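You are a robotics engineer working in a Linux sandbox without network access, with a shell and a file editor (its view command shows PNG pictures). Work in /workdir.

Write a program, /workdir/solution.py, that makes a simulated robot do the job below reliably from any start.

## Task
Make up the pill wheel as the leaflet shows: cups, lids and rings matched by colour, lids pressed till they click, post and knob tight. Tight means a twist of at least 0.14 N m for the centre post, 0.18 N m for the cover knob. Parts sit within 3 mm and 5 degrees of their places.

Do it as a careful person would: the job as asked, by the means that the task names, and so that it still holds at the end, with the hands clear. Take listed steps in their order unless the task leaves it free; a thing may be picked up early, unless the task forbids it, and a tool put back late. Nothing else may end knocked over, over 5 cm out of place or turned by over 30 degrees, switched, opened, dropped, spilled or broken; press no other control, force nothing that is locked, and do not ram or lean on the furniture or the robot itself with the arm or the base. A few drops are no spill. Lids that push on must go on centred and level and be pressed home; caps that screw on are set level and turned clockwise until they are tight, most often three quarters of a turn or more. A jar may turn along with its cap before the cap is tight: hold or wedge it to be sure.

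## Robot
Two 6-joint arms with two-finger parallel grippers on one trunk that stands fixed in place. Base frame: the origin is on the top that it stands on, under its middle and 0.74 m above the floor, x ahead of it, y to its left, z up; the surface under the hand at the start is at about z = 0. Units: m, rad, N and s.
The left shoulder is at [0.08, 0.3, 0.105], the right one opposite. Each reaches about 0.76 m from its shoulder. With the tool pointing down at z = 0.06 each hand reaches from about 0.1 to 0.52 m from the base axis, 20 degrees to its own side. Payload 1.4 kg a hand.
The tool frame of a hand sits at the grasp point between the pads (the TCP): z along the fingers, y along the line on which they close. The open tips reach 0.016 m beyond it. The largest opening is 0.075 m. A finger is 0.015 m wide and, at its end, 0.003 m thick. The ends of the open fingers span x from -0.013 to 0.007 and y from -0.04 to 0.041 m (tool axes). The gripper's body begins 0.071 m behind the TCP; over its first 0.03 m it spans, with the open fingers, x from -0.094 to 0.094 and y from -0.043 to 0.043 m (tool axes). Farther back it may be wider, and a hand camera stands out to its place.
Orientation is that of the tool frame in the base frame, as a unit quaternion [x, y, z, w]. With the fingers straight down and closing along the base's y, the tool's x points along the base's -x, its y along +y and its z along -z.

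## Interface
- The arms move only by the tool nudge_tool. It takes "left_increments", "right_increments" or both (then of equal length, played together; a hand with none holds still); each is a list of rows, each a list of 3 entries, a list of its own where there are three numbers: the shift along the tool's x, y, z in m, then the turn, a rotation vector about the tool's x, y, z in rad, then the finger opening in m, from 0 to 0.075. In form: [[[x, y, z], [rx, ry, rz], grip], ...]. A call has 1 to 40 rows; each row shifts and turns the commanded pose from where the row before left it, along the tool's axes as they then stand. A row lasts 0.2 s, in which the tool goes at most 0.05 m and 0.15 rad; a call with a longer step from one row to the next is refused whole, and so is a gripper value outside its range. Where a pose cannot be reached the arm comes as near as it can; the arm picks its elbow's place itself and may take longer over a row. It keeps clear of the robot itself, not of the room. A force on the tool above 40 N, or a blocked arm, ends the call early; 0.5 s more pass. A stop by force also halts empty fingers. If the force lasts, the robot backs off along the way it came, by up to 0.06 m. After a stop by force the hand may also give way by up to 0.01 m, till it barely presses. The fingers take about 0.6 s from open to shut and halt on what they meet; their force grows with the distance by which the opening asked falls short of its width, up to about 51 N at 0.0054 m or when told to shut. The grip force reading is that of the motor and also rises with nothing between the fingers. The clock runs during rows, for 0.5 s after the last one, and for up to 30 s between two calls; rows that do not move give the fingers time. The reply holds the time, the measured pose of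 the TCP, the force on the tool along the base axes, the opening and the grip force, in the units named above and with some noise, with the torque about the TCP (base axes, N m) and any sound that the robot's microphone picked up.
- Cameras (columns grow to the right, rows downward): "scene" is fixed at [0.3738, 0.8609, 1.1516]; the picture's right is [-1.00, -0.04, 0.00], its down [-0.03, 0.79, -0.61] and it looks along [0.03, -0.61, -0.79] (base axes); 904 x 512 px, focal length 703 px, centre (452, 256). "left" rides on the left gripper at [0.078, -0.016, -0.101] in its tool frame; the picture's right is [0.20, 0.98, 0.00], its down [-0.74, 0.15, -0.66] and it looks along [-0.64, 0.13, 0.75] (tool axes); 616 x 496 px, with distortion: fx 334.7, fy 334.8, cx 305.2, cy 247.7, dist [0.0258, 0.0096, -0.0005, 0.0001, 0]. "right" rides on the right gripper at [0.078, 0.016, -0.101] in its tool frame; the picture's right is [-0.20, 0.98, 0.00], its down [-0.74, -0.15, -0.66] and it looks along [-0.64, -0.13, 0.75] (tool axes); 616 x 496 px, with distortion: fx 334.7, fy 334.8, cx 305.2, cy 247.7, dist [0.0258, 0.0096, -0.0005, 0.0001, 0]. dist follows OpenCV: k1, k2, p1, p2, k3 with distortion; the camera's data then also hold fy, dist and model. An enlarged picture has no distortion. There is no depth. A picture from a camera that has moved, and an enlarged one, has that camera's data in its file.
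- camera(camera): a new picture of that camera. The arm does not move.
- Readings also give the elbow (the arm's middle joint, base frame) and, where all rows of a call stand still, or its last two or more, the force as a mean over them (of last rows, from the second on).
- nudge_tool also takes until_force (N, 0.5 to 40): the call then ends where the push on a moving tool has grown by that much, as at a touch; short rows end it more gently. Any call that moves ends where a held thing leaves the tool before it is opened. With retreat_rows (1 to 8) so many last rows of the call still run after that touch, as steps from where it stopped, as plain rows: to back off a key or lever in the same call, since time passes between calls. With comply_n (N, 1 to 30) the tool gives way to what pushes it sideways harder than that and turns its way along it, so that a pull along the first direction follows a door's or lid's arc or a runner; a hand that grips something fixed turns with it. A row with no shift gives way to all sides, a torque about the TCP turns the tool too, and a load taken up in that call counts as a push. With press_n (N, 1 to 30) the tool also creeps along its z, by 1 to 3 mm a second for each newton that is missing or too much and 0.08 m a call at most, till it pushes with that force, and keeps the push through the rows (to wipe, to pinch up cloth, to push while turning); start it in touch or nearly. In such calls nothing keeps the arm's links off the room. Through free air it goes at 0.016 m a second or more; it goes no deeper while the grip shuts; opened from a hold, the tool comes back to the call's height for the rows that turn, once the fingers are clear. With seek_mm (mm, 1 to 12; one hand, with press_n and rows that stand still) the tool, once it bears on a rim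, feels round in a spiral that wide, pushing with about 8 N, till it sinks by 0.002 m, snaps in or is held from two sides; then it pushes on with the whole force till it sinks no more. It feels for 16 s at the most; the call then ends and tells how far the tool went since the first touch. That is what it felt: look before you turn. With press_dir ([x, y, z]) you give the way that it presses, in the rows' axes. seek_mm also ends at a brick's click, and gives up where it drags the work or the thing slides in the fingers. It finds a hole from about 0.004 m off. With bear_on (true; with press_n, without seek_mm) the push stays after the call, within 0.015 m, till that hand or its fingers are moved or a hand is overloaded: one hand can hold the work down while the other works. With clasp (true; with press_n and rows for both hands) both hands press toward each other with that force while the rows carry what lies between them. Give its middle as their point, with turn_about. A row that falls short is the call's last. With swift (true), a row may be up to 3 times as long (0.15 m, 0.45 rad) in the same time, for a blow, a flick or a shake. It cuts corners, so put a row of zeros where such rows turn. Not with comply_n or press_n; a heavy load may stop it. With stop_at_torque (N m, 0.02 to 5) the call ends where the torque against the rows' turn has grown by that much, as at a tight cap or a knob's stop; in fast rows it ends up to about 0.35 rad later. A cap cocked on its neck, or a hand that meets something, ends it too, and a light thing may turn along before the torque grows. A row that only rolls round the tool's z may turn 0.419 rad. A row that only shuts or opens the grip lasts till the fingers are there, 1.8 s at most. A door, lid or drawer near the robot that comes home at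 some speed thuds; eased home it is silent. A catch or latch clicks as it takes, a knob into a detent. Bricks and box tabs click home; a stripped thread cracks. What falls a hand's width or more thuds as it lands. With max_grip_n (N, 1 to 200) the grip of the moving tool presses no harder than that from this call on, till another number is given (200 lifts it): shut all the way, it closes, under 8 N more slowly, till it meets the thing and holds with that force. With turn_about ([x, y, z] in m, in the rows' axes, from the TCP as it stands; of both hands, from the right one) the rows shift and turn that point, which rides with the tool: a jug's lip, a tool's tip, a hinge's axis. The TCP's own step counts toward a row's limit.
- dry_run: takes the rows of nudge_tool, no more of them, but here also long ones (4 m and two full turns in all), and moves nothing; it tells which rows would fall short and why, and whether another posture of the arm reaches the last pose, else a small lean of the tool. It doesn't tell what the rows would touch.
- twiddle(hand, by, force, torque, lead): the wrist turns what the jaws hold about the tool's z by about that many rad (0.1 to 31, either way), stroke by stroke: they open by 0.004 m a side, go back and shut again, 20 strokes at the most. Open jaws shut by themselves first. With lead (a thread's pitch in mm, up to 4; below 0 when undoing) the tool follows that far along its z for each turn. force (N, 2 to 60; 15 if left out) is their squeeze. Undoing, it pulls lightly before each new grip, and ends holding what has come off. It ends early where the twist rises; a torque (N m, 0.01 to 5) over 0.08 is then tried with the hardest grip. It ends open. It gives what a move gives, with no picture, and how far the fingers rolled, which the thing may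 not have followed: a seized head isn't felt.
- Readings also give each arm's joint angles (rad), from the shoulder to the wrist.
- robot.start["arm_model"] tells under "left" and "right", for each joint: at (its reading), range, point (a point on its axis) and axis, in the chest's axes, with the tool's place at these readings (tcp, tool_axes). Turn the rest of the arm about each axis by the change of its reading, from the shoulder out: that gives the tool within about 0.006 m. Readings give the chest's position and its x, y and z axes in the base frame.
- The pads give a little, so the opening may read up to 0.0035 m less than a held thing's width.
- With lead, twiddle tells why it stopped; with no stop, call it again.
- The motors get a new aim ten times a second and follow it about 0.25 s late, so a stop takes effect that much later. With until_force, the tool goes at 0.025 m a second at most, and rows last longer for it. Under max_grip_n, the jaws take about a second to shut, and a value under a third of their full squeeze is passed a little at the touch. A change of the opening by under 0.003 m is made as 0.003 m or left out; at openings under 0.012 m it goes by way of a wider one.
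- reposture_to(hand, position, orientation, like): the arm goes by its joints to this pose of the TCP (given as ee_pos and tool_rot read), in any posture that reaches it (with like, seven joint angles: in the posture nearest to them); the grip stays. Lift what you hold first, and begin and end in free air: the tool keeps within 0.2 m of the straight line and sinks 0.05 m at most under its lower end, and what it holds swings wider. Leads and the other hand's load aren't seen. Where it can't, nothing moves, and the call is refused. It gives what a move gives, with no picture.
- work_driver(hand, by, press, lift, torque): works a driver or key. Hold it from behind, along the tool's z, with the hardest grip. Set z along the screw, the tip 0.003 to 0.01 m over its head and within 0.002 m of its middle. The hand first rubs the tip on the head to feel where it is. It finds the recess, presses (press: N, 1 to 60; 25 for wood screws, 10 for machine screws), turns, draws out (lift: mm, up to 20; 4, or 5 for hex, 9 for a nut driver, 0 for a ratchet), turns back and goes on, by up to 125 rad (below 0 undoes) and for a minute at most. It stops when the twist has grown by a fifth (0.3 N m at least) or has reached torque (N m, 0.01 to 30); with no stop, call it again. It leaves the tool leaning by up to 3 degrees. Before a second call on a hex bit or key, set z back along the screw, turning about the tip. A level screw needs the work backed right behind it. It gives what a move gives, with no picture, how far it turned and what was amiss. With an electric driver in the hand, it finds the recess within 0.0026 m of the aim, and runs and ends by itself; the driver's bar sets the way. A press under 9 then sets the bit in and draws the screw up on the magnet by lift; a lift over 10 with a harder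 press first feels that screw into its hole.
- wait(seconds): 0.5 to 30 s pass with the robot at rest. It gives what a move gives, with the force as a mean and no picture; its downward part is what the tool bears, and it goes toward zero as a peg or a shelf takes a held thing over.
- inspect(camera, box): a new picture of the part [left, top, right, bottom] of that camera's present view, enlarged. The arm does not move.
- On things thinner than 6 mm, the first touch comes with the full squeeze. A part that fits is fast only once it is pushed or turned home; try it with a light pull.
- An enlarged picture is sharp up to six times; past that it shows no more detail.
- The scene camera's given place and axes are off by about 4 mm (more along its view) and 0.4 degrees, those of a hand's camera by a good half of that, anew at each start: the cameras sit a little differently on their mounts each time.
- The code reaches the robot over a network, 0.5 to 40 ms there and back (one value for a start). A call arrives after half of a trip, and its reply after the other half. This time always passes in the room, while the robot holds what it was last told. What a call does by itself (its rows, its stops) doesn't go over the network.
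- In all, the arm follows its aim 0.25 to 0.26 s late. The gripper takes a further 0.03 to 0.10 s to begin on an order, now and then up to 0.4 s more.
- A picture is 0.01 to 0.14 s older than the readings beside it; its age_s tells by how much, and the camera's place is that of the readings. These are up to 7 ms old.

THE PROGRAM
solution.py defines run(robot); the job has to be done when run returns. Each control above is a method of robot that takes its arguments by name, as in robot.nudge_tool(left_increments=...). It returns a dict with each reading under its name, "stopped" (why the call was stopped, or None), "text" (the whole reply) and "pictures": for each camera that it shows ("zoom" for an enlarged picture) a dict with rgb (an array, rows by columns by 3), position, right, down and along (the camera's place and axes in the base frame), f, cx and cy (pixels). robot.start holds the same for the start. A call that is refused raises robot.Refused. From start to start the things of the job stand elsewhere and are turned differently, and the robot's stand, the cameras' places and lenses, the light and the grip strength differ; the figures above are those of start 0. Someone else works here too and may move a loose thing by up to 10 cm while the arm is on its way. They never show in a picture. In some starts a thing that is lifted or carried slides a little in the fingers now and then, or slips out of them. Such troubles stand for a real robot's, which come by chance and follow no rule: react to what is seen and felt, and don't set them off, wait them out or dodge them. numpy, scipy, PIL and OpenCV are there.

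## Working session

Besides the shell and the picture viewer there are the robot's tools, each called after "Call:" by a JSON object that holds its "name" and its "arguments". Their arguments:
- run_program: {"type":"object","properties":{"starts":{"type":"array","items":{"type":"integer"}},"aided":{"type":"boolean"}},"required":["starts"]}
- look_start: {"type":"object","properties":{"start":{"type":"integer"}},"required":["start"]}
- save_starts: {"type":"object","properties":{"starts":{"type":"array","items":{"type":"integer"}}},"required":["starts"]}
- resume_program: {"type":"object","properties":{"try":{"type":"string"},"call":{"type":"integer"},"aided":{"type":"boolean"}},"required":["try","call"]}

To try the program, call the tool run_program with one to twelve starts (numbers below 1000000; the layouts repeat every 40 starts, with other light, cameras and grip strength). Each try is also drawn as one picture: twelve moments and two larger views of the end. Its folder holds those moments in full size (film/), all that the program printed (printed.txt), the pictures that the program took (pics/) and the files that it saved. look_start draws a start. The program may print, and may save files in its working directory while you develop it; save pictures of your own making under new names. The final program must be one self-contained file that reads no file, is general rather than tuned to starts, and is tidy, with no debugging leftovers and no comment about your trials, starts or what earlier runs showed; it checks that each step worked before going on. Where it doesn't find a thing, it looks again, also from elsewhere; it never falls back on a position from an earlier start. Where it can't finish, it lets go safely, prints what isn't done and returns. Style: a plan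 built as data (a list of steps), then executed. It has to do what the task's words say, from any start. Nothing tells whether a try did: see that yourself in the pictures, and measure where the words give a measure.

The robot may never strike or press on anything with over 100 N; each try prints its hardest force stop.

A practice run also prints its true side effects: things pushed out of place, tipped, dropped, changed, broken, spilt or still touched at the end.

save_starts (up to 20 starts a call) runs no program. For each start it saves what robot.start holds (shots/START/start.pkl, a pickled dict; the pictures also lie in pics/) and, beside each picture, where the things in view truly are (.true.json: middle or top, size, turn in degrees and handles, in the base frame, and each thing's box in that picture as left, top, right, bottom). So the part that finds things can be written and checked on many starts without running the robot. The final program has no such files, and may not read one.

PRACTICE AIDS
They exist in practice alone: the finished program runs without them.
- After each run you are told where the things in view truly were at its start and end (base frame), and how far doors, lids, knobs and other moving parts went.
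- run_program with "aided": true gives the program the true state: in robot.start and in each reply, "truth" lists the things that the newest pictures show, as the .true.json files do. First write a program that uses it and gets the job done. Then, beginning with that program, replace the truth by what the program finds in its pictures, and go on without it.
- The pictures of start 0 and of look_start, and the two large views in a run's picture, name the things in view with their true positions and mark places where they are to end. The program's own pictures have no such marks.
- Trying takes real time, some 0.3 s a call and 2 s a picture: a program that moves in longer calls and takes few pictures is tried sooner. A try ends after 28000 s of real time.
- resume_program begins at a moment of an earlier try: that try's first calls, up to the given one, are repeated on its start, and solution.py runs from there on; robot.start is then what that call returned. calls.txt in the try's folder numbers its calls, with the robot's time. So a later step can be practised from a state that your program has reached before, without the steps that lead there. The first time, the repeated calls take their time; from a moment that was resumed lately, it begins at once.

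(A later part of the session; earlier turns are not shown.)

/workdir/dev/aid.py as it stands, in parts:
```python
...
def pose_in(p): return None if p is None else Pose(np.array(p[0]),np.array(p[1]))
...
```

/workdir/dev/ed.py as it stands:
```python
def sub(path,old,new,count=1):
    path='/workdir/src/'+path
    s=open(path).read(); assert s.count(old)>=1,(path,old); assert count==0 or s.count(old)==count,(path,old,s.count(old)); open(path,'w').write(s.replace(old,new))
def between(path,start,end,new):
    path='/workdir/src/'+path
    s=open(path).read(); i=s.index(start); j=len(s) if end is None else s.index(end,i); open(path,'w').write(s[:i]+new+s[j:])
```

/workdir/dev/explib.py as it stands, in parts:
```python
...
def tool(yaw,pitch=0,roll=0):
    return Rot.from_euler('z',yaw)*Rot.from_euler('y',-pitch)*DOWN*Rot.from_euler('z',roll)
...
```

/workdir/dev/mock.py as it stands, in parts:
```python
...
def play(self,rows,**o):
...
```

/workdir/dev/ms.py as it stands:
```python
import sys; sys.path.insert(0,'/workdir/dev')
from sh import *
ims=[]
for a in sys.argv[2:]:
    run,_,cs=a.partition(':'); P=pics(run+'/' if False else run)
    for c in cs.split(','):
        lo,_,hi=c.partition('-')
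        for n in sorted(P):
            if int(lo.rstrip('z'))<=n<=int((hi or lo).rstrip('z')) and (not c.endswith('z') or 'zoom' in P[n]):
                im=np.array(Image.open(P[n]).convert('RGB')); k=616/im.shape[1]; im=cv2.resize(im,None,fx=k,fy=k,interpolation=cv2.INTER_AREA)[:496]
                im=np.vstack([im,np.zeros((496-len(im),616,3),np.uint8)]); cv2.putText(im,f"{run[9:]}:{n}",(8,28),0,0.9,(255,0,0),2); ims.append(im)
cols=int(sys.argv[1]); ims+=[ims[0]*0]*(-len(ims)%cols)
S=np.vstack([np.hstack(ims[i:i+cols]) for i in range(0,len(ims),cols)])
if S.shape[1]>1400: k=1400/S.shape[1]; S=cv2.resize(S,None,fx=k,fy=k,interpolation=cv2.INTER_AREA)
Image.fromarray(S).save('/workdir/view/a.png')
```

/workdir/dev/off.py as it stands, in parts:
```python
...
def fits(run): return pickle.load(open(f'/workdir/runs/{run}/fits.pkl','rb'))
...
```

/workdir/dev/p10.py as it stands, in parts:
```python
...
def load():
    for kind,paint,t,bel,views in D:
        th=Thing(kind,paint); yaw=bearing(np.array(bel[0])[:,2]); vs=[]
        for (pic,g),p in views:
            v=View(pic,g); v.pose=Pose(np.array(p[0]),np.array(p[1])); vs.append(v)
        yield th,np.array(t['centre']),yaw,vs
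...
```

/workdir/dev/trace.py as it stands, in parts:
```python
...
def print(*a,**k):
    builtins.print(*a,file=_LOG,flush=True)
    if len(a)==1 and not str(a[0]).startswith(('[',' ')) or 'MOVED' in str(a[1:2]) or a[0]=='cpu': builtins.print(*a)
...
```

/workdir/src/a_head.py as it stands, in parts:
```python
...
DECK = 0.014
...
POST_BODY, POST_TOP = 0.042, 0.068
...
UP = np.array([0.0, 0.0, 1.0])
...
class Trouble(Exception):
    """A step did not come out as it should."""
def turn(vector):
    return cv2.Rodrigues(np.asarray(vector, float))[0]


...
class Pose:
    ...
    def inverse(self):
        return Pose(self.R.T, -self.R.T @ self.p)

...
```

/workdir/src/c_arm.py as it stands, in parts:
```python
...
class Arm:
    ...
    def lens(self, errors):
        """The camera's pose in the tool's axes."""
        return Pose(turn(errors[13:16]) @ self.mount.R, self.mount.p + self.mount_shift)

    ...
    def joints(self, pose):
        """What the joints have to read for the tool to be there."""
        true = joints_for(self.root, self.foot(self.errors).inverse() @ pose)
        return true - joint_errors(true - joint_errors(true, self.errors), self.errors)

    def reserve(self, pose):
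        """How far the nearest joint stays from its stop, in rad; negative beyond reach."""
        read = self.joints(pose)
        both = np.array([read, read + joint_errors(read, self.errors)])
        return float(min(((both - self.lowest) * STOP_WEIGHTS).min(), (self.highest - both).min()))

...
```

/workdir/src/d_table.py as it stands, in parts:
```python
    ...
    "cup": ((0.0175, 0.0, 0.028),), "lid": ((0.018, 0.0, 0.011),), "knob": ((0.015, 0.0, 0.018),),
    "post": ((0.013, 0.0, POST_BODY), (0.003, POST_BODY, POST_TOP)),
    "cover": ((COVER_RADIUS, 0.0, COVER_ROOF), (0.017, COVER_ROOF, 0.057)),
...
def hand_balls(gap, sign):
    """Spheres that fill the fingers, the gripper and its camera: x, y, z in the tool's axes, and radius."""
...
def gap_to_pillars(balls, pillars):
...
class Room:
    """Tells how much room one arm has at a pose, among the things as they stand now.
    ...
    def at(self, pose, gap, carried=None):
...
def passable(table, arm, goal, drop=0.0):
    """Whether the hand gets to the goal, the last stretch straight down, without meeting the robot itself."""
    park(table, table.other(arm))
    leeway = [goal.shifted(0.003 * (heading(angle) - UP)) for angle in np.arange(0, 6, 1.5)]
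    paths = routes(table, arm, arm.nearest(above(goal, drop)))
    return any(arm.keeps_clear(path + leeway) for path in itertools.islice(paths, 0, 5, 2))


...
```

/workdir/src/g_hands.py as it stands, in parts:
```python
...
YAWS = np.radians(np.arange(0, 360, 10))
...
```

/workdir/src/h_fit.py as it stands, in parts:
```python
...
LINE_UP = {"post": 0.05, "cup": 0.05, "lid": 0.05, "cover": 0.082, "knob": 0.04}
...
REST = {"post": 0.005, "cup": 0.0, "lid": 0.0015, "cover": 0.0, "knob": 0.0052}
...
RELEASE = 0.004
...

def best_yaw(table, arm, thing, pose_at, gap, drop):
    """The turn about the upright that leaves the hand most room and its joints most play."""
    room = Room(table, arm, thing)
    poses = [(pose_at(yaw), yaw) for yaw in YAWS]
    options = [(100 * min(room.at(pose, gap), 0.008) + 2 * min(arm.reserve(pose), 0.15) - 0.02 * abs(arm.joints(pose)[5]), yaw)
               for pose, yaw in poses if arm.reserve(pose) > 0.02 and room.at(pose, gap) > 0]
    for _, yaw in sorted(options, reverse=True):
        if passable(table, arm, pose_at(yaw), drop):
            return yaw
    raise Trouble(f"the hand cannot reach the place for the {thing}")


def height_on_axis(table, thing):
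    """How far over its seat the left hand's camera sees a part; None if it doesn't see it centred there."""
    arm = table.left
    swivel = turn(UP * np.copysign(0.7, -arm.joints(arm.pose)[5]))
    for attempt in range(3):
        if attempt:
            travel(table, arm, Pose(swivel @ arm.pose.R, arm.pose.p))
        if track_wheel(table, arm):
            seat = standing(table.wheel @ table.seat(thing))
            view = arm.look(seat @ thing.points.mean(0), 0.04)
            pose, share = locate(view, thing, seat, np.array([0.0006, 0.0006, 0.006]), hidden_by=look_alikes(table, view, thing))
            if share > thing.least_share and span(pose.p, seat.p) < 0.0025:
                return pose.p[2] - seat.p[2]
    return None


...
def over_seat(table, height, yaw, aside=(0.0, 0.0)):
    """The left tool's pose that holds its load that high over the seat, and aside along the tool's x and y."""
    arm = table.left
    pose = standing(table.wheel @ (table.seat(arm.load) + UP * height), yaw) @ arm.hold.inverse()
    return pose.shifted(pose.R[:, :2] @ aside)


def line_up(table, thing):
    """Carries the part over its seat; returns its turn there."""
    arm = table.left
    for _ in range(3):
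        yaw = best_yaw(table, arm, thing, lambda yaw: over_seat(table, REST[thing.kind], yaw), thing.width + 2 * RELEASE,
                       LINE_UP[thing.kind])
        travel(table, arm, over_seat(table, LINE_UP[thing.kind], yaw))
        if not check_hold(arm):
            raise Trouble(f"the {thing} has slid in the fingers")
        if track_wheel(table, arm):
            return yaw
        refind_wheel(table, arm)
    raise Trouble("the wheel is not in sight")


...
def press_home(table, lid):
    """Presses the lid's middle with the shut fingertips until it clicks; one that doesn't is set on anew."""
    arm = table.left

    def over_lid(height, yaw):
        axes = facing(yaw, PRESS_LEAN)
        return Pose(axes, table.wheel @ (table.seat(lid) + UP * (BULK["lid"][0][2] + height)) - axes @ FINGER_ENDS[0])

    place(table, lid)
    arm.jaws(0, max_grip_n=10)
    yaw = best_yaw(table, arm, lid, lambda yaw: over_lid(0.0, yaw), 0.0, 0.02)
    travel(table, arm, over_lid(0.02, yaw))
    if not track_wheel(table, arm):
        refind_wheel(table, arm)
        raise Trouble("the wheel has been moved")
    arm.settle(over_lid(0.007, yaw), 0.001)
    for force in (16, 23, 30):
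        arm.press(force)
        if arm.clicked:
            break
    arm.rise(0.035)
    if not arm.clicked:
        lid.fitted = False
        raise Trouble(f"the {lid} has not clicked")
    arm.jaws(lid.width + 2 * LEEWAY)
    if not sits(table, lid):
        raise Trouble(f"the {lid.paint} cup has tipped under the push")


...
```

```bash
cd /workdir && cat dev/ov.py; cat dev/touch.py; grep -B12 "does not go" runs/04[1]*/trace.txt runs/039*/trace.txt runs/035*/trace.txt | grep "touch\|take\|seen\|does not" | cut -c6-170
```

```text
exec(open('/workdir/dev/off.py').read())
ims=[]
for a in sys.argv[2:]:
    run,_,ns=a.partition(':'); P=pics(run); F=fits(run)
    for n in map(int,ns.split(',')):
        f=[f for f in F if f['n']==n]
        if f: f=max(f,key=lambda f:f['share']); ims.append(overlay(view_for(P,f),f['solids'],pose_in(f['pose']),'%s:%d %.2f'%(run[9:],n,f['share'])))
        else: ims.append(overlay(View(loadpic(P[n])),[],None,'%s:%d'%(run[9:],n)))
sheet(ims,int(sys.argv[1]))
import glob,re,sys
for r in sorted(sum((glob.glob(f'/workdir/runs/{a}*') for a in sys.argv[2:]),[])):
    t=open(r+'/trace.txt').read(); out=[]; last=None
    for m in re.finditer(r'touch (\w* ?%s) \[[^\]]*\] at \[([^\]]*)\]'%sys.argv[1],t):
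        z=float(m.group(2).split()[2]); out.append((' ' +m.group(1)[:2] if m.group(1)!=last else '/')+'%.1f'%z); last=m.group(1)
    print(r.split('/')[-1][9:],''.join(out))
041_start3030/trace.txt-[ 582  649.1s]    -> purple cup: off [ -5.35  16.36 -14.2 ] tilt 0/0 open 0.0338 seen [-0.22  0.24 -0.05]
041_start3030/trace.txt-[ 596  661.9s]     -> touch purple cup [0.6 0. ] at [ 0.69 -0.93  0.99]
041_start3030/trace.txt-[ 602  664.3s]  take left green cup (1.3731 0.0000 0.0000)
041_start3030/trace.txt-[ 613  680.7s]    -> green cup: off [ -7.55  14.49 -15.68] tilt 0/0 open 0.0338 seen [-0.11  0.07 -0.27]
041_start3030/trace.txt-[ 629  695.7s]     -> touch green cup [0.6 0. ] at [ 0.7  -0.28  6.42]
041_start3030/trace.txt:put the green cup in its ring: the green cup does not go into its place
041_start3039/trace.txt-[ 335  474.1s]    -> pink cup: off [ -1.32  -0.44 -12.63] tilt 0/1 open 0.0342 seen [ 0.71  0.01 -0.67]
041_start3039/trace.txt-[ 350  487.5s]     -> touch pink cup [0.6 0. ] at [-0.67 -0.92  7.45]
041_start3039/trace.txt-[ 363  498.2s]     -> touch pink cup [1.8 0. ] at [ 0.35 -0.6   6.04]
041_start3039/trace.txt-[ 375  507.9s]     -> touch pink cup [-0.6  0. ] at [-2.52 -0.99  8.97]
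041_start3039/trace.txt-[ 390  520.3s]     -> touch pink cup [0.6 1.2] at [0.12 3.12 7.84]
041_start3039/trace.txt-[ 404  531.8s]     -> touch pink cup [ 0.6 -1.2] at [ 1.16 -1.16  6.6 ]
041_start3039/trace.txt-[ 416  541.5s]     -> touch pink cup [0.6 0. ] at [-0.52  0.18  7.5 ]
041_start3039/trace.txt-[ 427  550.4s]     -> touch pink cup [3. 0.] at [ 0.11 -0.91  5.85]
041_start3039/trace.txt-[ 441  561.9s]     -> touch pink cup [-1.8  0. ] at [-3.8  -0.26  9.57]
041_start3039/trace.txt:put the pink cup in its ring: the pink cup does not go into its place
041_start3039/trace.txt-[ 468  590.5s]    -> pink cup: off [  0.45   0.71 -14.63] tilt 0/1 open 0.0342 seen [ 0.43 -0.04 -0.4 ]
041_start3039/trace.txt-[ 481  602.3s]     -> touch pink cup [0.6 0. ] at [0.45 0.23 8.85]
041_start3039/trace.txt-[ 494  612.9s]     -> touch pink cup [1.8 0. ] at [-0.75 -0.35  9.33]
041_start3039/trace.txt-[ 505  621.6s]     -> touch pink cup [-0.6  0. ] at [-2.13 -0.92 11.01]
041_start3039/trace.txt-[ 518  632.2s]     -> touch pink cup [0.6 1.2] at [-1.18  1.17  9.69]
041_start3039/trace.txt-[ 531  642.8s]     -> touch pink cup [ 0.6 -1.2] at [ 0.2  -1.95  9.09]
041_start3039/trace.txt-[ 545  654.2s]     -> touch pink cup [0.6 0. ] at [0.21 1.4  8.72]
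041_start3039/trace.txt-[ 557  664.0s]     -> touch pink cup [3. 0.] at [ 1.42 -1.22  7.4 ]
041_start3039/trace.txt-[ 567  671.8s]     -> touch pink cup [-1.8  0. ] at [-2.07  0.38 11.27]
041_start3039/trace.txt:put the pink cup in its ring: the pink cup does not go into its place
041_start3039/trace.txt-[ 900  988.5s]  take left yellow lid (-1.1106 0.0000 0.0000)
041_start3039/trace.txt-[ 910  998.9s]    -> yellow lid: off [ -0.73  -2.73 -14.21] tilt 0/0 open 0.035 seen [-0.13 -0.19  0.09]
041_start3039/trace.txt-[ 926 1013.2s]     -> touch yellow lid [0.6 0. ] at [0.78 0.71 3.99]
041_start3039/trace.txt-[ 936 1021.0s]     -> touch yellow lid [1.8 0. ] at [ 1.24 -0.16  3.92]
041_start3039/trace.txt:set the yellow lid on: the yellow lid does not go into its place
041_start3039/trace.txt-[ 951 1037.3s]  take left yellow lid (-1.1583 0.0000 0.0000)
041_start3039/trace.txt-[ 965 1050.8s]    -> yellow lid: off [ -1.94  -1.6  -16.11] tilt 0/0 open 0.035 seen [-0.07 -0.13  0.04]
041_start3039/trace.txt-[ 980 1064.1s]     -> touch yellow lid [0.6 0. ] at [1.15 0.45 4.06]
041_start3039/trace.txt:set the yellow lid on: the yellow lid does not go into its place
039_start2018/trace.txt-[ 995 1023.6s]  take right green lid (0.1484 0.0000 0.0000)
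039_start2018/trace.txt-[1008 1040.6s]    -> green lid: off [-11.24   7.44 -14.54] tilt 0/0 open 0.0348 seen [-0.2   0.4   0.12]
039_start2018/trace.txt-[1018 1058.5s]  take left green lid (-0.9564 0.0000 0.0000)
039_start2018/trace.txt-[1033 1079.1s]    -> green lid: off [-10.53   5.55 -19.96] tilt 0/0 open 0.0352 seen [ 0.23 -0.28 -0.5 ]
039_start2018/trace.txt-[1046 1088.9s]     -> touch green lid [0.6 0. ] at [-2.83  0.25  3.73]
039_start2018/trace.txt:set the green lid on: the green lid does not go into its place
039_start2027/trace.txt-[ 326  433.9s]    -> orange cup: off [ -4.82  10.53 -15.8 ] tilt 0/0 open 0.0339 seen [ 0.37 -0.02 -0.33]
039_start2027/trace.txt-[ 337  442.5s]     -> touch orange cup [0.6 0. ] at [ 0.52 -0.73  4.27]
039_start2027/trace.txt-[ 346  449.6s]     -> touch orange cup [1.8 0. ] at [0.67 0.85 6.65]
039_start2027/trace.txt-[ 356  457.7s]     -> touch orange cup [-0.6  0. ] at [-0.35 -0.06  6.57]
039_start2027/trace.txt-[ 370  469.4s]     -> touch orange cup [0.6 1.2] at [0.56 0.93 6.72]
039_start2027/trace.txt-[ 380  477.4s]     -> touch orange cup [ 0.6 -1.2] at [ 0.38 -0.4   5.42]
039_start2027/trace.txt-[ 393  488.2s]     -> touch orange cup [0.6 0. ] at [0.06 0.87 5.99]
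039_start2027/trace.txt-[ 402  495.2s]     -> touch orange cup [3. 0.] at [ 3.79 -0.01  8.62]
039_start2027/trace.txt-[ 412  503.3s]     -> touch orange cup [-1.8  0. ] at [-0.48 -0.51  6.88]
039_start2027/trace.txt:put the orange cup in its ring: the orange cup does not go into its place
039_start2027/trace.txt-[ 441  532.9s]    -> orange cup: off [ -5.09  10.24 -13.85] tilt 0/2 open 0.0336 seen [ 0.14 -0.33 -0.7 ]
039_start2027/trace.txt-[ 457  546.2s]     -> touch orange cup [0.6 0. ] at [-0.05 -0.15  6.26]
039_start2027/trace.txt-[ 471  557.9s]     -> touch orange cup [1.8 0. ] at [1.   0.65 5.57]
039_start2027/trace.txt-[ 483  567.7s]     -> touch orange cup [-0.6  0. ] at [-1.    0.6   7.11]
039_start2027/trace.txt-[ 498  580.3s]     -> touch orange cup [0.6 1.2] at [0.68 1.19 7.04]
039_start2027/trace.txt-[ 508  588.3s]     -> touch orange cup [ 0.6 -1.2] at [ 0.45 -0.35  6.4 ]
039_start2027/trace.txt-[ 517  595.5s]     -> touch orange cup [0.6 0. ] at [ 0.49 -0.26  5.74]
039_start2027/trace.txt-[ 531  607.1s]     -> touch orange cup [3. 0.] at [0.94 0.65 5.35]
039_start2027/trace.txt-[ 543  616.9s]     -> touch orange cup [-1.8  0. ] at [-1.8   0.12  7.73]
039_start2027/trace.txt:put the orange cup in its ring: the orange cup does not go into its place
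039_start2027/trace.txt-[ 851  912.5s]  take right orange lid (0.6104 0.0000 0.0000)
039_start2027/trace.txt-[ 862  929.1s]    -> orange lid: off [ -8.11   8.76 -14.39] tilt 0/0 open 0.035 seen [-0.12  0.47  0.01]
039_start2027/trace.txt-[ 873  946.6s]  take left orange lid (-0.1537 0.0000 0.0000)
039_start2027/trace.txt-[ 885  964.7s]    -> orange lid: off [-10.93   6.71 -15.31] tilt 0/0 open 0.0353 seen [-0.35 -0.08  0.29]
039_start2027/trace.txt-[ 897  975.0s]     -> touch orange lid [0.6 0. ] at [-1.81 -0.39  3.63]
039_start2027/trace.txt:set the orange lid on: the orange lid does not go into its place
039_start2027/trace.txt-[ 914  993.2s]  take left orange lid (-0.1535 0.0000 0.0000)
039_start2027/trace.txt-[ 925 1004.6s]    -> orange lid: off [ -9.66   7.   -15.36] tilt 0/0 open 0.0353 seen [-0.2  -0.19  0.09]
039_start2027/trace.txt-[ 938 1015.9s]     -> touch orange lid [0.6 0. ] at [-0.06  0.35  4.09]
039_start2027/trace.txt:set the orange lid on: the orange lid does not go into its place
035_start2008/trace.txt-[ 617  739.2s]  take left yellow lid (-1.1931 0.0000 0.0000)
035_start2008/trace.txt-[ 630  754.5s]    -> yellow lid: off [ -1.2    9.01 -16.27] tilt 0/0 open 0.0352 seen [ 0.09 -0.16 -0.24]
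035_start2008/trace.txt-[ 642  763.7s]     -> touch yellow lid [0.6 0. ] at [ 0.35 -0.12  3.89]
035_start2008/trace.txt-[ 651  770.9s]     -> touch yellow lid [1.8 0. ] at [ 1.61 -0.54  3.99]
035_start2008/trace.txt-[ 659  777.3s]     -> touch yellow lid [-0.6  0. ] at [ 3.35 -0.38  6.76]
035_start2008/trace.txt-[ 668  784.4s]     -> touch yellow lid [0.6 1.2] at [1.93 0.33 4.61]
035_start2008/trace.txt-[ 679  793.8s]     -> touch yellow lid [ 0.6 -1.2] at [ 3.82 -0.67  6.18]
035_start2008/trace.txt-[ 690  802.8s]     -> touch yellow lid [0.6 0. ] at [ 2.83 -0.81  4.58]
035_start2008/trace.txt:set the yellow lid on: the yellow lid does not go into its place
035_start2008/trace.txt-[ 705  818.4s]  take left yellow lid (-1.2124 0.0000 0.0000)
035_start2008/trace.txt-[ 716  829.4s]    -> yellow lid: off [ -0.72   8.29 -12.13] tilt 0/0 open 0.0352 seen [-0.04 -0.15 -0.05]
035_start2008/trace.txt-[ 730  840.6s]     -> touch yellow lid [0.6 0. ] at [0.55 0.03 4.16]
035_start2008/trace.txt:set the yellow lid on: the yellow lid does not go into its place
```

```bash
cd /workdir && sed -n 92,135p runs/041_start3039/trace.txt | grep -v touch | cut -c1-170; python dev/ms.py 3 041_start3039:350,375,427,481 046_start3007:752,829
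```

```text
[ 326  464.8s]     -> pin pink cup shift [-1.06  3.99  1.31] share 1.00 hollow 0.45
[ 332  470.4s]     -> lower gap 10 res 0.41 [[1,1,3],[-1,0,-1],[-1,-1,0],[1,-1,-1],[1,0,2],[1,0,0]]
[ 335  474.1s]    -> pink cup: off [ -1.32  -0.44 -12.63] tilt 0/1 open 0.0342 seen [ 0.71  0.01 -0.67]
[ 335  474.1s]  set_on pink cup
put the pink cup in its ring: the pink cup does not go into its place
[ 444  563.8s] recover
[ 446  566.1s]  set_down left P[0. 0. 0.]t0
[ 455  579.5s] place pink cup
[ 457  579.5s]  take left pink cup (0.1777 0.0000 0.0000)
[ 460  582.0s]     -> pin pink cup shift [-0.39  0.68  1.37] share 1.00 hollow 0.43
[ 465  586.8s]     -> lower gap 10 res 0.44 [[-1,0,1],[1,1,1],[-1,1,-1],[1,0,2],[0,0,0]]
[ 468  590.5s]    -> pink cup: off [  0.45   0.71 -14.63] tilt 0/1 open 0.0342 seen [ 0.43 -0.04 -0.4 ]
[ 468  590.5s]  set_on pink cup
put the pink cup in its ring: the pink cup does not go into its place
[ 570  673.8s] recover
[ 572  676.0s]  set_down left P[0. 0. 0.]t0
[ 581  688.9s] place pink cup
[ 583  688.9s]  take left pink cup (0.1778 0.0000 0.0000)
[ 586  691.2s]     -> pin pink cup shift [0.13 0.68 1.31] share 1.00 hollow 0.43
[ 592  696.8s]     -> lower gap 10 res 0.44 [[0,0,3],[0,0,0],[1,0,0],[0,0,0],[-2,0,-1],[-1,-1,-1]]
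[ 595  700.6s]    -> pink cup: off [ -0.3   -0.3  -14.69] tilt 0/0 open 0.0338 seen [ 0.53  0.03 -0.38]
[ 595  700.6s]  set_on pink cup
[ 610  712.9s]    -> height -0.6 truth [[0.014, 0.042], 0]
[ 610  712.9s] place purple cup
[ 612  712.9s]  take left purple cup (-0.1359 0.0000 0.0000)
[ 615  718.5s]     -> pin purple cup shift [-0.61  1.94  0.82] share 0.98 hollow 0.41
[ 621  724.2s]     -> lower gap 7 res 0.27 [[0,2,1],[-1,1,-2],[0,-1,0],[0,-1,-1],[1,-1,4],[-1,0,-1]]
count mismatch 256 142
```

View /workdir/view/a.png

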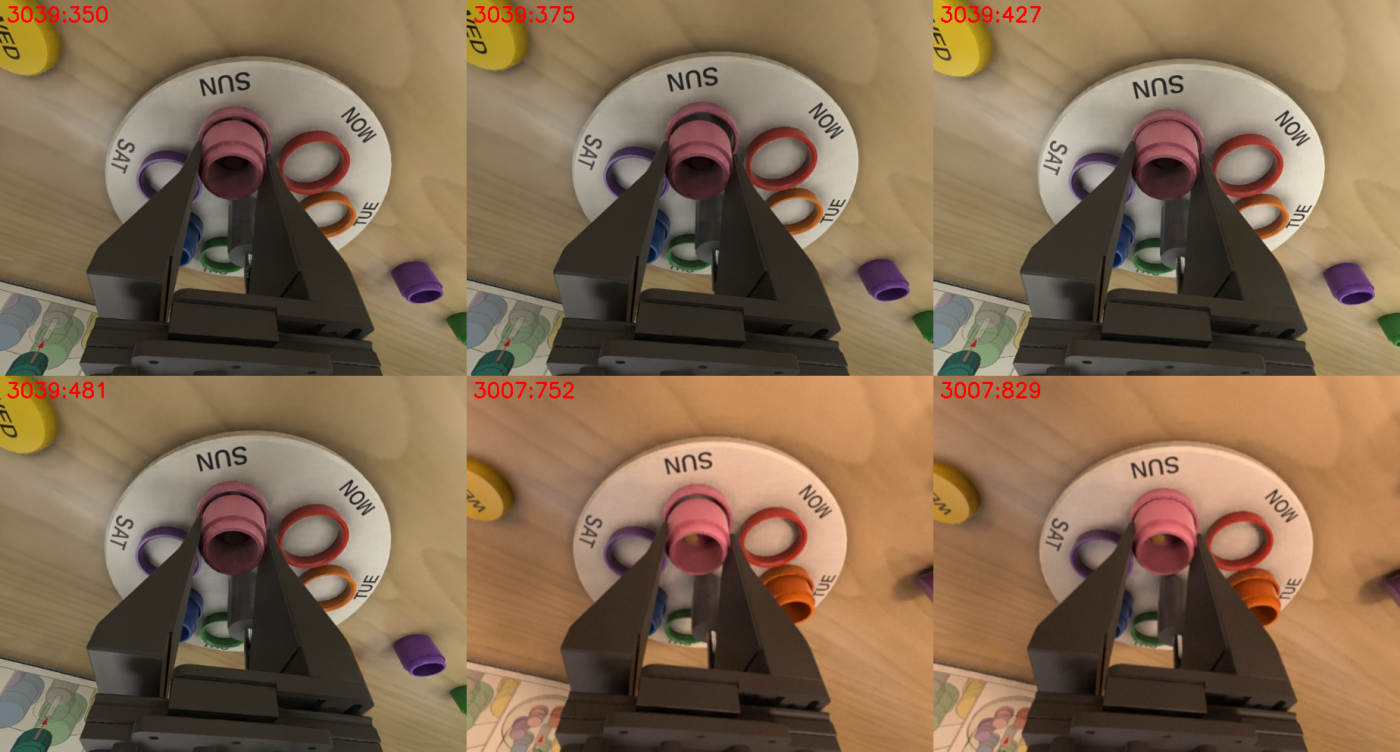

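```bash
cd /workdir && cat dev/off.py | head -30; cat > dev/stud.py <<'EOF'
exec(open('/workdir/dev/off.py').read())
import re
rows=[]
for r in sorted(glob.glob('/workdir/runs/0[34]*')):
    run=r.split('/')[-1]
    if not os.path.exists(r+'/fits.pkl') or not os.path.exists(r+'/trace.txt'): continue
    cks=glob.glob(r+'/ck_*.txt')
    if not cks: continue
    d=eval(open(cks[0]).read())['arms'][0]; m=pose_in(d['mount']); lens=Pose(turn(d['errors'][13:16])@m.R,m.p+d['shift'])
    F={f['n']:f for f in fits(run) if 'track_wheel' in f['who']}
    for mm in re.finditer(r'\[ *(\d+) .*touch (\w+) (cup|lid) \[([^\]]*)\] at \[([^\]]*)\]',open(r+'/trace.txt').read()):
        n=int(mm.group(1))
        if n not in F: continue
        f=F[n]; tool=pose_in(f['cam'])@lens.inverse(); s=tool.inverse()@(pose_in(f['pose'])@(UP*(DECK+POST_TOP)))
        rows.append((run,n,mm.group(2),mm.group(3),s*1000,np.array(mm.group(5).split(),float)))
pickle.dump(rows,open('/workdir/dev/stud.pkl','wb'))
for kind in('cup','lid'):
    R=[r for r in rows if r[3]==kind]; print(kind,len(R))
    ang=np.array([np.degrees(np.arctan2(r[4][1],-r[4][0])) for r in R]); z=np.array([r[5][2] for r in R])
    for lo in list(range(-180,-40,20))+list(range(-40,40,5))+list(range(40,180,20)):
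        hi=lo+(5 if -40<=lo<40 else 20); k=(ang>=lo)&(ang<hi)
        if k.any(): print(lo,hi,k.sum(),'stuck',(z[k]>3.7).sum(),'med %.1f'%np.median(z[k]), sorted(set(R[i][0][9:]+R[i][2][:3] for i in np.where(k&(z>3.7))[0])))
EOF
python dev/stud.py
```

```text
"""Offline helpers: load a run's checkpoint and pictures."""
import sys,glob,json,pickle,os
sys.path.insert(0,'/workdir/dev')
from sh import pics
from PIL import Image
exec(''.join(open(f).read() for f in sorted(glob.glob('/workdir/src/*.py'))+['/workdir/dev/aid.py']))
def loadpic(f):
    d=json.load(open(f.replace('.png','.json'))); d['rgb']=np.array(Image.open(f).convert('RGB')); return d
class Fake:
    Refused=RuntimeError
    def dry_run(s,**k): return {'text':''}
    def __init__(s,n): s.start=pickle.load(open(f'/workdir/shots/{n%40}/start.pkl','rb'))
def table_of(run,ck):
    st=eval(open(f'/workdir/runs/{run}/ck_{ck}.txt').read())
    table=Table(Fake(int(run.split('start')[1]))); table.wheel=pose_in(st['wheel']); table.leaflet=pose_in(st['leaflet'])
    for t,(p,f) in zip(table.things,st['things']): t.pose=pose_in(p); t.fitted=f
    table.ground=st['ground']
    for a,d in zip(table.arms,st['arms']):
        a.errors=np.array(d['errors']); a.calibrated=d['cal']; a.gap=d['gap']; a.load=None if d['load'] is None else table.things[d['load']]; a.hold=pose_in(d['hold']); a.mount=pose_in(d['mount']); a.mount_shift=np.array(d['shift'])
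    return table
def view_of(arm,f):
    v=View(loadpic(f),arm.camera.gains); arm.reading=v.pose@arm.mount.inverse(); v.pose=arm.pose@arm.lens(arm.errors); return v
def overlay(view,solids,pose,label=''):
    im=cv2.resize((view.rgb*255).astype(np.uint8),None,fx=1.1,fy=1.1)
    for paint,points in solids:
        spots,px,nm=outline(view,pose,points); off=edge_offsets(view,paint,px,nm,2.5)
        for u,o in zip(px,off):
            if np.abs(u).max()<3000: cv2.circle(im,tuple(np.round((u+0.5)*1.1-0.5).astype(int).tolist()),1,(0,255,0) if abs(o)<1+0.00025*view.scale(pose.p) else (0,0,0) if np.isnan(o) else (255,255,255),-1)
    cv2.putText(im,label,(8,28),0,0.9,(255,0,0),2); return im
def sheet(ims,cols=2):
cup 307
-180 -160 21 stuck 1 med -0.2 ['3030gre']
-160 -140 14 stuck 3 med 0.2 ['1026gre']
-140 -120 18 stuck 1 med 0.1 ['1026gre']
-120 -100 6 stuck 0 med 0.1 []
-100 -80 25 stuck 2 med -0.3 ['2005ora', '2006blu']
-80 -60 32 stuck 3 med 0.4 ['3030red']
-60 -40 8 stuck 0 med 0.2 []
-25 -20 8 stuck 8 med 6.5 ['2027ora']
-20 -15 10 stuck 8 med 6.1 ['2027ora']
-15 -10 6 stuck 1 med 0.2 ['1074pin']
-10 -5 2 stuck 0 med 0.2 []
-5 0 1 stuck 0 med -0.4 []
5 10 3 stuck 0 med 0.7 []
10 15 9 stuck 2 med -0.1 ['2011gre']
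15 20 11 stuck 6 med 6.0 ['3007pin', '3039pin']
20 25 18 stuck 18 med 9.4 ['3007pin', '3039pin']
40 60 8 stuck 2 med 0.4 ['2013gre']
60 80 22 stuck 1 med 0.6 ['2018pur']
80 100 22 stuck 0 med 0.0 []
100 120 13 stuck 0 med -0.0 []
120 140 20 stuck 5 med 0.1 ['1022blu', '1026pur', '2000blu']
140 160 18 stuck 1 med 0.2 ['10ora']
160 180 12 stuck 2 med 0.4 ['2018gre']
lid 288
-180 -160 20 stuck 1 med 1.6 ['1071blu']
-160 -140 14 stuck 1 med 1.5 ['2006pur']
-140 -120 15 stuck 7 med 3.6 ['2005yel', '3007gre', '3039yel']
-120 -100 18 stuck 5 med 2.1 ['16yel', '2018ora', '3007gre']
-100 -80 23 stuck 2 med 2.1 ['2006blu', '2025yel']
-80 -60 20 stuck 2 med 1.8 ['2018red']
-60 -40 13 stuck 2 med 2.5 ['1026yel', '2018red']
-25 -20 5 stuck 1 med 1.7 ['2025red']
-20 -15 11 stuck 3 med 2.0 ['1074pin', '2027ora', '3007red']
-15 -10 8 stuck 1 med 1.7 ['3039red']
-5 0 2 stuck 1 med 5.0 ['2020pur']
10 15 9 stuck 2 med 2.4 ['2024ora']
15 20 8 stuck 0 med 1.7 []
20 25 7 stuck 4 med 4.6 ['1026ora']
25 30 1 stuck 0 med 1.3 []
40 60 10 stuck 0 med 1.5 []
60 80 17 stuck 1 med 1.8 ['2018pur']
80 100 21 stuck 2 med 2.5 ['2004pur', '2006ora']
100 120 25 stuck 13 med 3.9 ['2008yel']
120 140 14 stuck 0 med 1.8 []
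140 160 14 stuck 0 med 2.3 []
160 180 13 stuck 1 med 2.0 ['2018gre']
```

```bash
cd /workdir && python - <<'EOF'
import pickle,numpy as np,glob
exec(''.join(open(f).read() for f in sorted(glob.glob('/workdir/src/*.py'))))
np.set_printoptions(precision=1,suppress=True)
rows=pickle.load(open('dev/stud.pkl','rb'))
B=hand_balls(0.034,1); B2=hand_balls(0.043,1)
for r in rows:
    a=np.degrees(np.arctan2(r[4][1],-r[4][0]))
    if 13<abs(a)<48 and (r[3]=='cup' or r[5][2]>3.7):
        s=r[4]/1000; P=np.array([[s[0],s[1],0.003,-s[2]]])
        print(r[0][4:],r[1],r[2],r[3],r[4],'x-z %.1f'%(r[4][0]-r[4][2]),'h %.1f'%r[5][2],'model gap %.1f'%(1000*gap_to_pillars(B*[1,1,-1,1],P)))
EOF
```

```text
start1026 1026 orange lid [-54.5  22.3 -21.9] x-z -32.5 h 4.8 model gap 6.9
start1026 1039 orange lid [-54.1  21.8 -22. ] x-z -32.0 h 4.8 model gap 6.7
start1026 1051 orange lid [-51.8  22.5 -22.2] x-z -29.6 h 4.6 model gap 5.4
start1026 1066 orange lid [-54.7  21.6 -19.2] x-z -35.5 h 5.3 model gap 9.5
start1047 391 pink cup [-53.3 -17.2 -39.7] x-z -13.5 h 0.1 model gap 1.3
start1071 529 pink cup [-54.1  13.3 -39.4] x-z -14.7 h -0.9 model gap 4.6
start1074 721 pink lid [-50.1 -17.3 -17.4] x-z -32.8 h 6.6 model gap 8.9
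start1022 329 pink cup [-56.1  17.1 -37.3] x-z -18.8 h -0.4 model gap 3.5
start2002 410 pink cup [-54.   12.5 -42.2] x-z -11.7 h -1.2 model gap 4.7
start2004 328 pink cup [-53.3  15.9 -40.1] x-z -13.2 h -0.9 model gap 2.2
start2009 391 orange cup [-54.6  16.3 -41.9] x-z -12.7 h -0.5 model gap 2.1
start2012 341 orange cup [-56.8 -14.5 -39.4] x-z -17.4 h 0.2 model gap 5.0
start2011 446 green cup [-54.1  13.3 -43.8] x-z -10.3 h 3.8 model gap 3.1
start2011 458 green cup [-54.6  13.6 -43.4] x-z -11.2 h 3.9 model gap 3.1
start2025 408 pink cup [-54.5  15.7 -41.4] x-z -13.1 h -0.8 model gap 2.8
start2025 660 red lid [-54.5 -20.6 -22.3] x-z -32.2 h 6.3 model gap 7.1
start2027 337 orange cup [-54.4 -17.8 -37.9] x-z -16.5 h 4.3 model gap 1.7
start2027 346 orange cup [-55.2 -19.  -35.2] x-z -20.0 h 6.7 model gap 1.7
start2027 356 orange cup [-53.2 -18.7 -35.9] x-z -17.3 h 6.6 model gap 0.2
start2027 370 orange cup [-54.5 -20.1 -35.3] x-z -19.2 h 6.7 model gap 0.5
start2027 380 orange cup [-54.1 -18.  -37. ] x-z -17.2 h 5.4 model gap 1.4
start2027 393 orange cup [-54.  -19.7 -36.1] x-z -18.0 h 6.0 model gap 0.3
start2027 402 orange cup [-57.  -18.8 -34.1] x-z -23.0 h 8.6 model gap 3.4
start2027 412 orange cup [-52.7 -17.9 -35.9] x-z -16.8 h 6.9 model gap 0.4
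start2027 457 orange cup [-54.  -19.8 -36.1] x-z -17.9 h 6.3 model gap 0.2
start2027 471 orange cup [-55.2 -20.7 -36.6] x-z -18.6 h 5.6 model gap 0.8
start2027 483 orange cup [-53.1 -20.5 -35.1] x-z -18.0 h 7.1 model gap -0.9
start2027 498 orange cup [-54.7 -21.4 -35.2] x-z -19.4 h 7.0 model gap 0.1
start2027 508 orange cup [-54.1 -19.3 -36.3] x-z -17.7 h 6.4 model gap 0.6
start2027 517 orange cup [-54.6 -19.4 -36.6] x-z -17.9 h 5.7 model gap 0.9
start2027 531 orange cup [-55.3 -20.7 -36.7] x-z -18.6 h 5.3 model gap 0.9
start2027 543 orange cup [-52.3 -19.9 -34.6] x-z -17.7 h 7.7 model gap -1.1
start2027 938 orange lid [-54.5 -17.3 -22.5] x-z -32.0 h 4.1 model gap 8.1
start3007 425 pink cup [-53.6 -17.3 -40.4] x-z -13.2 h -0.6 model gap 1.5
start3007 750 red lid [-55.5 -17.2 -25.6] x-z -29.9 h 5.5 model gap 6.6
start3039 350 pink cup [-53.5  20.7 -34.8] x-z -18.6 h 7.5 model gap -0.6
start3039 363 pink cup [-54.9  19.9 -36.1] x-z -18.8 h 6.0 model gap 0.9
start3039 375 pink cup [-51.6  20.7 -33.4] x-z -18.3 h 9.0 model gap -1.8
start3039 390 pink cup [-54.1  16.6 -34.6] x-z -19.4 h 7.8 model gap 2.3
start3039 404 pink cup [-54.9  21.  -36. ] x-z -18.9 h 6.6 model gap 0.4
start3039 416 pink cup [-53.5  19.8 -34.9] x-z -18.6 h 7.5 model gap -0.1
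start3039 427 pink cup [-55.   20.3 -36. ] x-z -19.0 h 5.8 model gap 0.8
start3039 441 pink cup [-50.5  19.7 -32.7] x-z -17.9 h 9.6 model gap -1.8
start3039 481 pink cup [-53.   20.6 -34.5] x-z -18.5 h 8.8 model gap -1.0
start3039 494 pink cup [-52.2  20.6 -33.8] x-z -18.4 h 9.3 model gap -1.4
start3039 505 pink cup [-50.4  21.4 -32.4] x-z -18.0 h 11.0 model gap -2.7
start3039 518 pink cup [-51.5  19.  -33.7] x-z -17.8 h 9.7 model gap -1.0
start3039 531 pink cup [-52.8  22.2 -34.3] x-z -18.5 h 9.1 model gap -1.8
start3039 545 pink cup [-52.8  19.1 -34.7] x-z -18.1 h 8.7 model gap -0.3
start3039 557 pink cup [-54.6  21.1 -35.7] x-z -19.0 h 7.4 model gap 0.1
start3039 567 pink cup [-50.2  20.1 -32.3] x-z -17.9 h 11.3 model gap -2.0
start3007 752 pink cup [-53.8  19.8 -31.2] x-z -22.7 h 10.0 model gap 1.2
start3007 767 pink cup [-55.5  19.6 -32.6] x-z -22.9 h 8.8 model gap 2.1
start3007 778 pink cup [-53.2  19.9 -30.7] x-z -22.5 h 10.7 model gap 0.9
start3007 790 pink cup [-53.4  17.6 -32.7] x-z -20.7 h 8.3 model gap 1.5
start3007 804 pink cup [-54.2  21.5 -31.2] x-z -23.0 h 10.3 model gap 0.7
start3007 818 pink cup [-53.1  20.  -30.6] x-z -22.5 h 10.7 model gap 0.8
start3007 829 pink cup [-55.7  19.6 -32.7] x-z -23.0 h 8.4 model gap 2.2
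start3007 840 pink cup [-51.5  20.1 -29.3] x-z -22.2 h 12.2 model gap 0.4
start3007 884 pink cup [-54.8  17.2 -39.3] x-z -15.5 h 0.1 model gap 2.4
```

```bash
cd /workdir && python - <<'EOF'
import sys; sys.path.insert(0,'dev')
from ed import *
sub('d_table.py','(0.003, POST_BODY, POST_TOP)','(0.01, POST_BODY, POST_TOP)')
between('h_fit.py','def best_yaw(','def height_on_axis(','''def best_yaw(table, arm, thing, pose_at, drop):
    """The turn about the upright that leaves the fingers most room, shut and letting go, and the joints most play."""
    room, options = Room(table, arm, thing), []
    for yaw in YAWS:
        pose = pose_at(yaw)
        space = min(room.at(pose, arm.opening), room.at(pose, arm.opening + 2 * RELEASE), 0.008)
        if arm.reserve(pose) > 0.02 and space > 0:
            options.append((100 * space + 2 * min(arm.reserve(pose), 0.15) - 0.02 * abs(arm.joints(pose)[5]), yaw))
    for _, yaw in sorted(options, reverse=True):
        if passable(table, arm, pose_at(yaw), drop):
            return yaw
    raise Trouble(f"the hand cannot reach the place for the {thing}")


''')
sub('h_fit.py','''lambda yaw: over_seat(table, REST[thing.kind], yaw), thing.width + 2 * RELEASE,
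                       LINE_UP[thing.kind])''','''lambda yaw: over_seat(table, REST[thing.kind], yaw), LINE_UP[thing.kind])''')
sub('h_fit.py','over_lid(0.0, yaw), 0.0, 0.02)','over_lid(0.0, yaw), 0.02)')
EOF
python dev/touch.py lid 034 035 039 041; sed -n 200,236p runs/041_start3039/trace.txt | cut -c1-150; python dev/ms.py 3 041_start3039:926-941,980-983 035_start2008:642,659
```

```text
10  pu2.7 ye3.4 bl2.1 re2.9 pi2.6 or2.8 gr0.5
1022 
1023  pu3.1 ye2.8 re2.0 or1.4 pi0.6 bl1.3 gr1.3
1026  re1.6 ye5.9/2.5 pu1.5 pi0.5 or4.8/4.8/4.6/5.3/0.8 gr1.4 bl1.3
1047  pu2.6 re2.6 ye3.3 or2.3 bl0.9 pi0.7 gr2.5
1071  ye3.5 re2.4 pu2.8 or1.7 gr1.4 bl3.8/1.4 pi1.8
1074  pu3.4 ye2.9 pi6.6/1.7 bl1.7 re1.6 or1.8 gr1.6
16  ye5.7/2.8 re3.3 pu2.6 pi1.2 gr2.1 or2.4 bl1.3
1022  ye2.8 pu3.1 or2.5 pi2.7 re0.9 bl2.1 gr1.2
1023  pu2.8 ye2.8 re1.4 or1.8 pi1.1 bl1.9 gr0.5
1071  ye3.2 re2.6 pu2.5 or2.1 gr1.9 bl0.6 pi1.3
2000  pu3.2 ye2.9 bl1.9 re2.9 pi0.7 or0.8 gr1.0
2001  ye2.8 pu2.3 pi2.2 bl1.1 re1.8 or0.7 gr0.9
2002  ye3.6/3.5 bl2.2 pu2.0 or1.5 pi2.4 re0.8 gr1.0
2004  pu3.7/3.3 bl2.6 ye2.9 re3.3 pi0.9 gr2.1 or1.6
2005  pu2.9 bl2.8 ye3.9/6.1/6.1/3.1 pi2.2 re1.5 or0.9 gr0.0
2006  pu5.6/2.7 ye3.0 pi1.4 re1.7 or4.6/3.1 bl4.2/1.5 gr1.2
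2008  ye3.9/4.0/6.8/4.6/6.2/4.6/4.2/4.0/4.0/3.9/5.1/7.4/5.9/3.6 pu2.8 pi2.5 or1.8 bl1.7 re0.9 gr0.9
2009  ye3.3 re2.5 pi2.8 pu2.7 bl1.7 or1.0 gr-0.1
2012  ye2.3 pu2.7 re2.7 pi2.4 bl2.4 or0.9 gr1.3
2011  pu1.8 ye3.0 re2.2 pi0.8 bl0.8 or1.4 gr0.9
2013  pu2.9 ye2.4 re2.2 or2.4 gr2.4 pi2.2 bl0.7
2015  pu2.3 re2.8 ye2.0 gr2.4 pi1.2 or1.6 bl0.9
2017  bl3.0 pu2.3 ye2.1 re1.9 pi3.0 or0.2 gr0.7
2018  ye2.2 pu5.2/1.7 pi1.8 re4.6/4.7/3.9 or6.1/1.5 bl1.8 gr3.7/2.0
2020  pu7.2/2.7 ye2.2 re1.9 bl0.6 or0.8 gr1.0 pi1.6
2021  ye2.6 re2.3 bl1.8 pu1.5 pi2.4 or1.0 gr1.0
2024  ye2.3 pu1.7 or4.1/4.5/1.2 pi1.9 bl0.4 re0.8 gr1.0
2025  re6.3/2.5 pu1.7 or2.1 pi1.6 ye5.4/1.4 gr1.8 bl1.3
2027  ye2.1 pi2.9 pu1.7 or3.6/4.1/2.0 bl1.2 re2.9 gr1.4
2028  pu1.9 ye2.1 pi2.1 or1.6 re0.5 bl1.2 gr0.2
2029  ye2.3 pu2.1 pi2.1 re0.6 bl0.9 or0.9 gr1.2
3003 
3007  pu1.8 re5.5/2.0 ye2.9 or1.6 bl1.2 pi1.3 gr4.5/5.8/6.3/5.0/1.7
3030  pu2.0 ye1.6 pi2.1 re1.1 gr2.2 or1.0 bl2.1
3036 
3039  pu2.5 ye4.0/3.9/4.1/3.5 re5.2/1.5 pi1.2 bl0.9 or1.2 gr0.8
[ 898  988.5s] place yellow lid
[ 900  988.5s]  take left yellow lid (-1.1106 0.0000 0.0000)
[ 903  991.4s]     -> pin yellow lid shift [-2.22 -1.03  0.86] share 1.00 hollow 0.98
[ 907  995.3s]     -> lower gap 10 res 0.46 [[0,0,-2],[1,0,-2],[0,2,0],[0,1,1]]
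[ 910  998.9s]    -> yellow lid: off [ -0.73  -2.73 -14.21] tilt 0/0 open 0.035 seen [-0.13 -0.19  0.09]
[ 910  998.9s]  set_on yellow lid
[ 926 1013.2s]     -> touch yellow lid [0.6 0. ] at [0.78 0.71 3.99]
[ 936 1021.0s]     -> touch yellow lid [1.8 0. ] at [ 1.24 -0.16  3.92]
[ 938 1022.1s]     -> hold bad
set the yellow lid on: the yellow lid does not go into its place
[ 938 1022.1s] recover
[ 940 1024.4s]  set_down left P[0. 0. 0.]t0
[ 949 1037.3s] place yellow lid
[ 951 1037.3s]  take left yellow lid (-1.1583 0.0000 0.0000)
[ 954 1039.4s]     -> pin yellow lid shift [ 3.56 -3.52  1.39] share 1.00 hollow 0.99
[ 962 1046.9s]     -> lower gap 10 res 0.45 [[1,2,4],[0,0,0],[1,0,1],[-1,0,0],[-1,-1,-2],[1,0,-2],[-1,0,-2],[0,0,-1]]
[ 965 1050.8s]    -> yellow lid: off [ -1.94  -1.6  -16.11] tilt 0/0 open 0.035 seen [-0.07 -0.13  0.04]
[ 965 1050.8s]  set_on yellow lid
[ 980 1064.1s]     -> touch yellow lid [0.6 0. ] at [1.15 0.45 4.06]
[ 982 1065.2s]     -> hold bad
set the yellow lid on: the yellow lid does not go into its place
[ 982 1065.2s] recover
[ 984 1067.5s]  set_down left P[0. 0. 0.]t0
[ 993 1080.3s] place yellow lid
[ 995 1080.3s]  take left yellow lid (-1.1580 0.0000 0.0000)
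[ 998 1082.4s]     -> pin yellow lid shift [7.41 1.02 1.28] share 0.98 hollow 0.98
[1002 1086.3s]     -> lower gap 10 res 0.46 [[1,3,5],[0,0,-2],[0,0,0],[0,0,2]]
[1005 1090.0s]    -> yellow lid: off [ -0.89  -4.22 -13.22] tilt 0/0 open 0.035 seen [-0.2  -0.16  0.15]
[1005 1090.0s]  set_on yellow lid
[1020 1103.1s]     -> touch yellow lid [0.6 0. ] at [0.68 0.54 3.47]
[1024 1106.1s]    -> height 3.0 truth [[0.037, 0.048], 0]
[1024 1106.1s] press_home yellow lid
[1024 1106.1s]  place yellow lid
[1032 1115.7s]    -> press 16 moved [-0.71 -0.21  8.29] F [5.2, -0.6, 13.6] yaw -30
[1033 1117.8s]     heard: snap
[1033 1117.8s]    -> press 23 moved [1.11 0.58 1.68] F [-0.7, 1.2, 21.7] yaw -30
[1039 1122.4s]    -> height 1.6 truth [[0.036, 0.047], 0]
```

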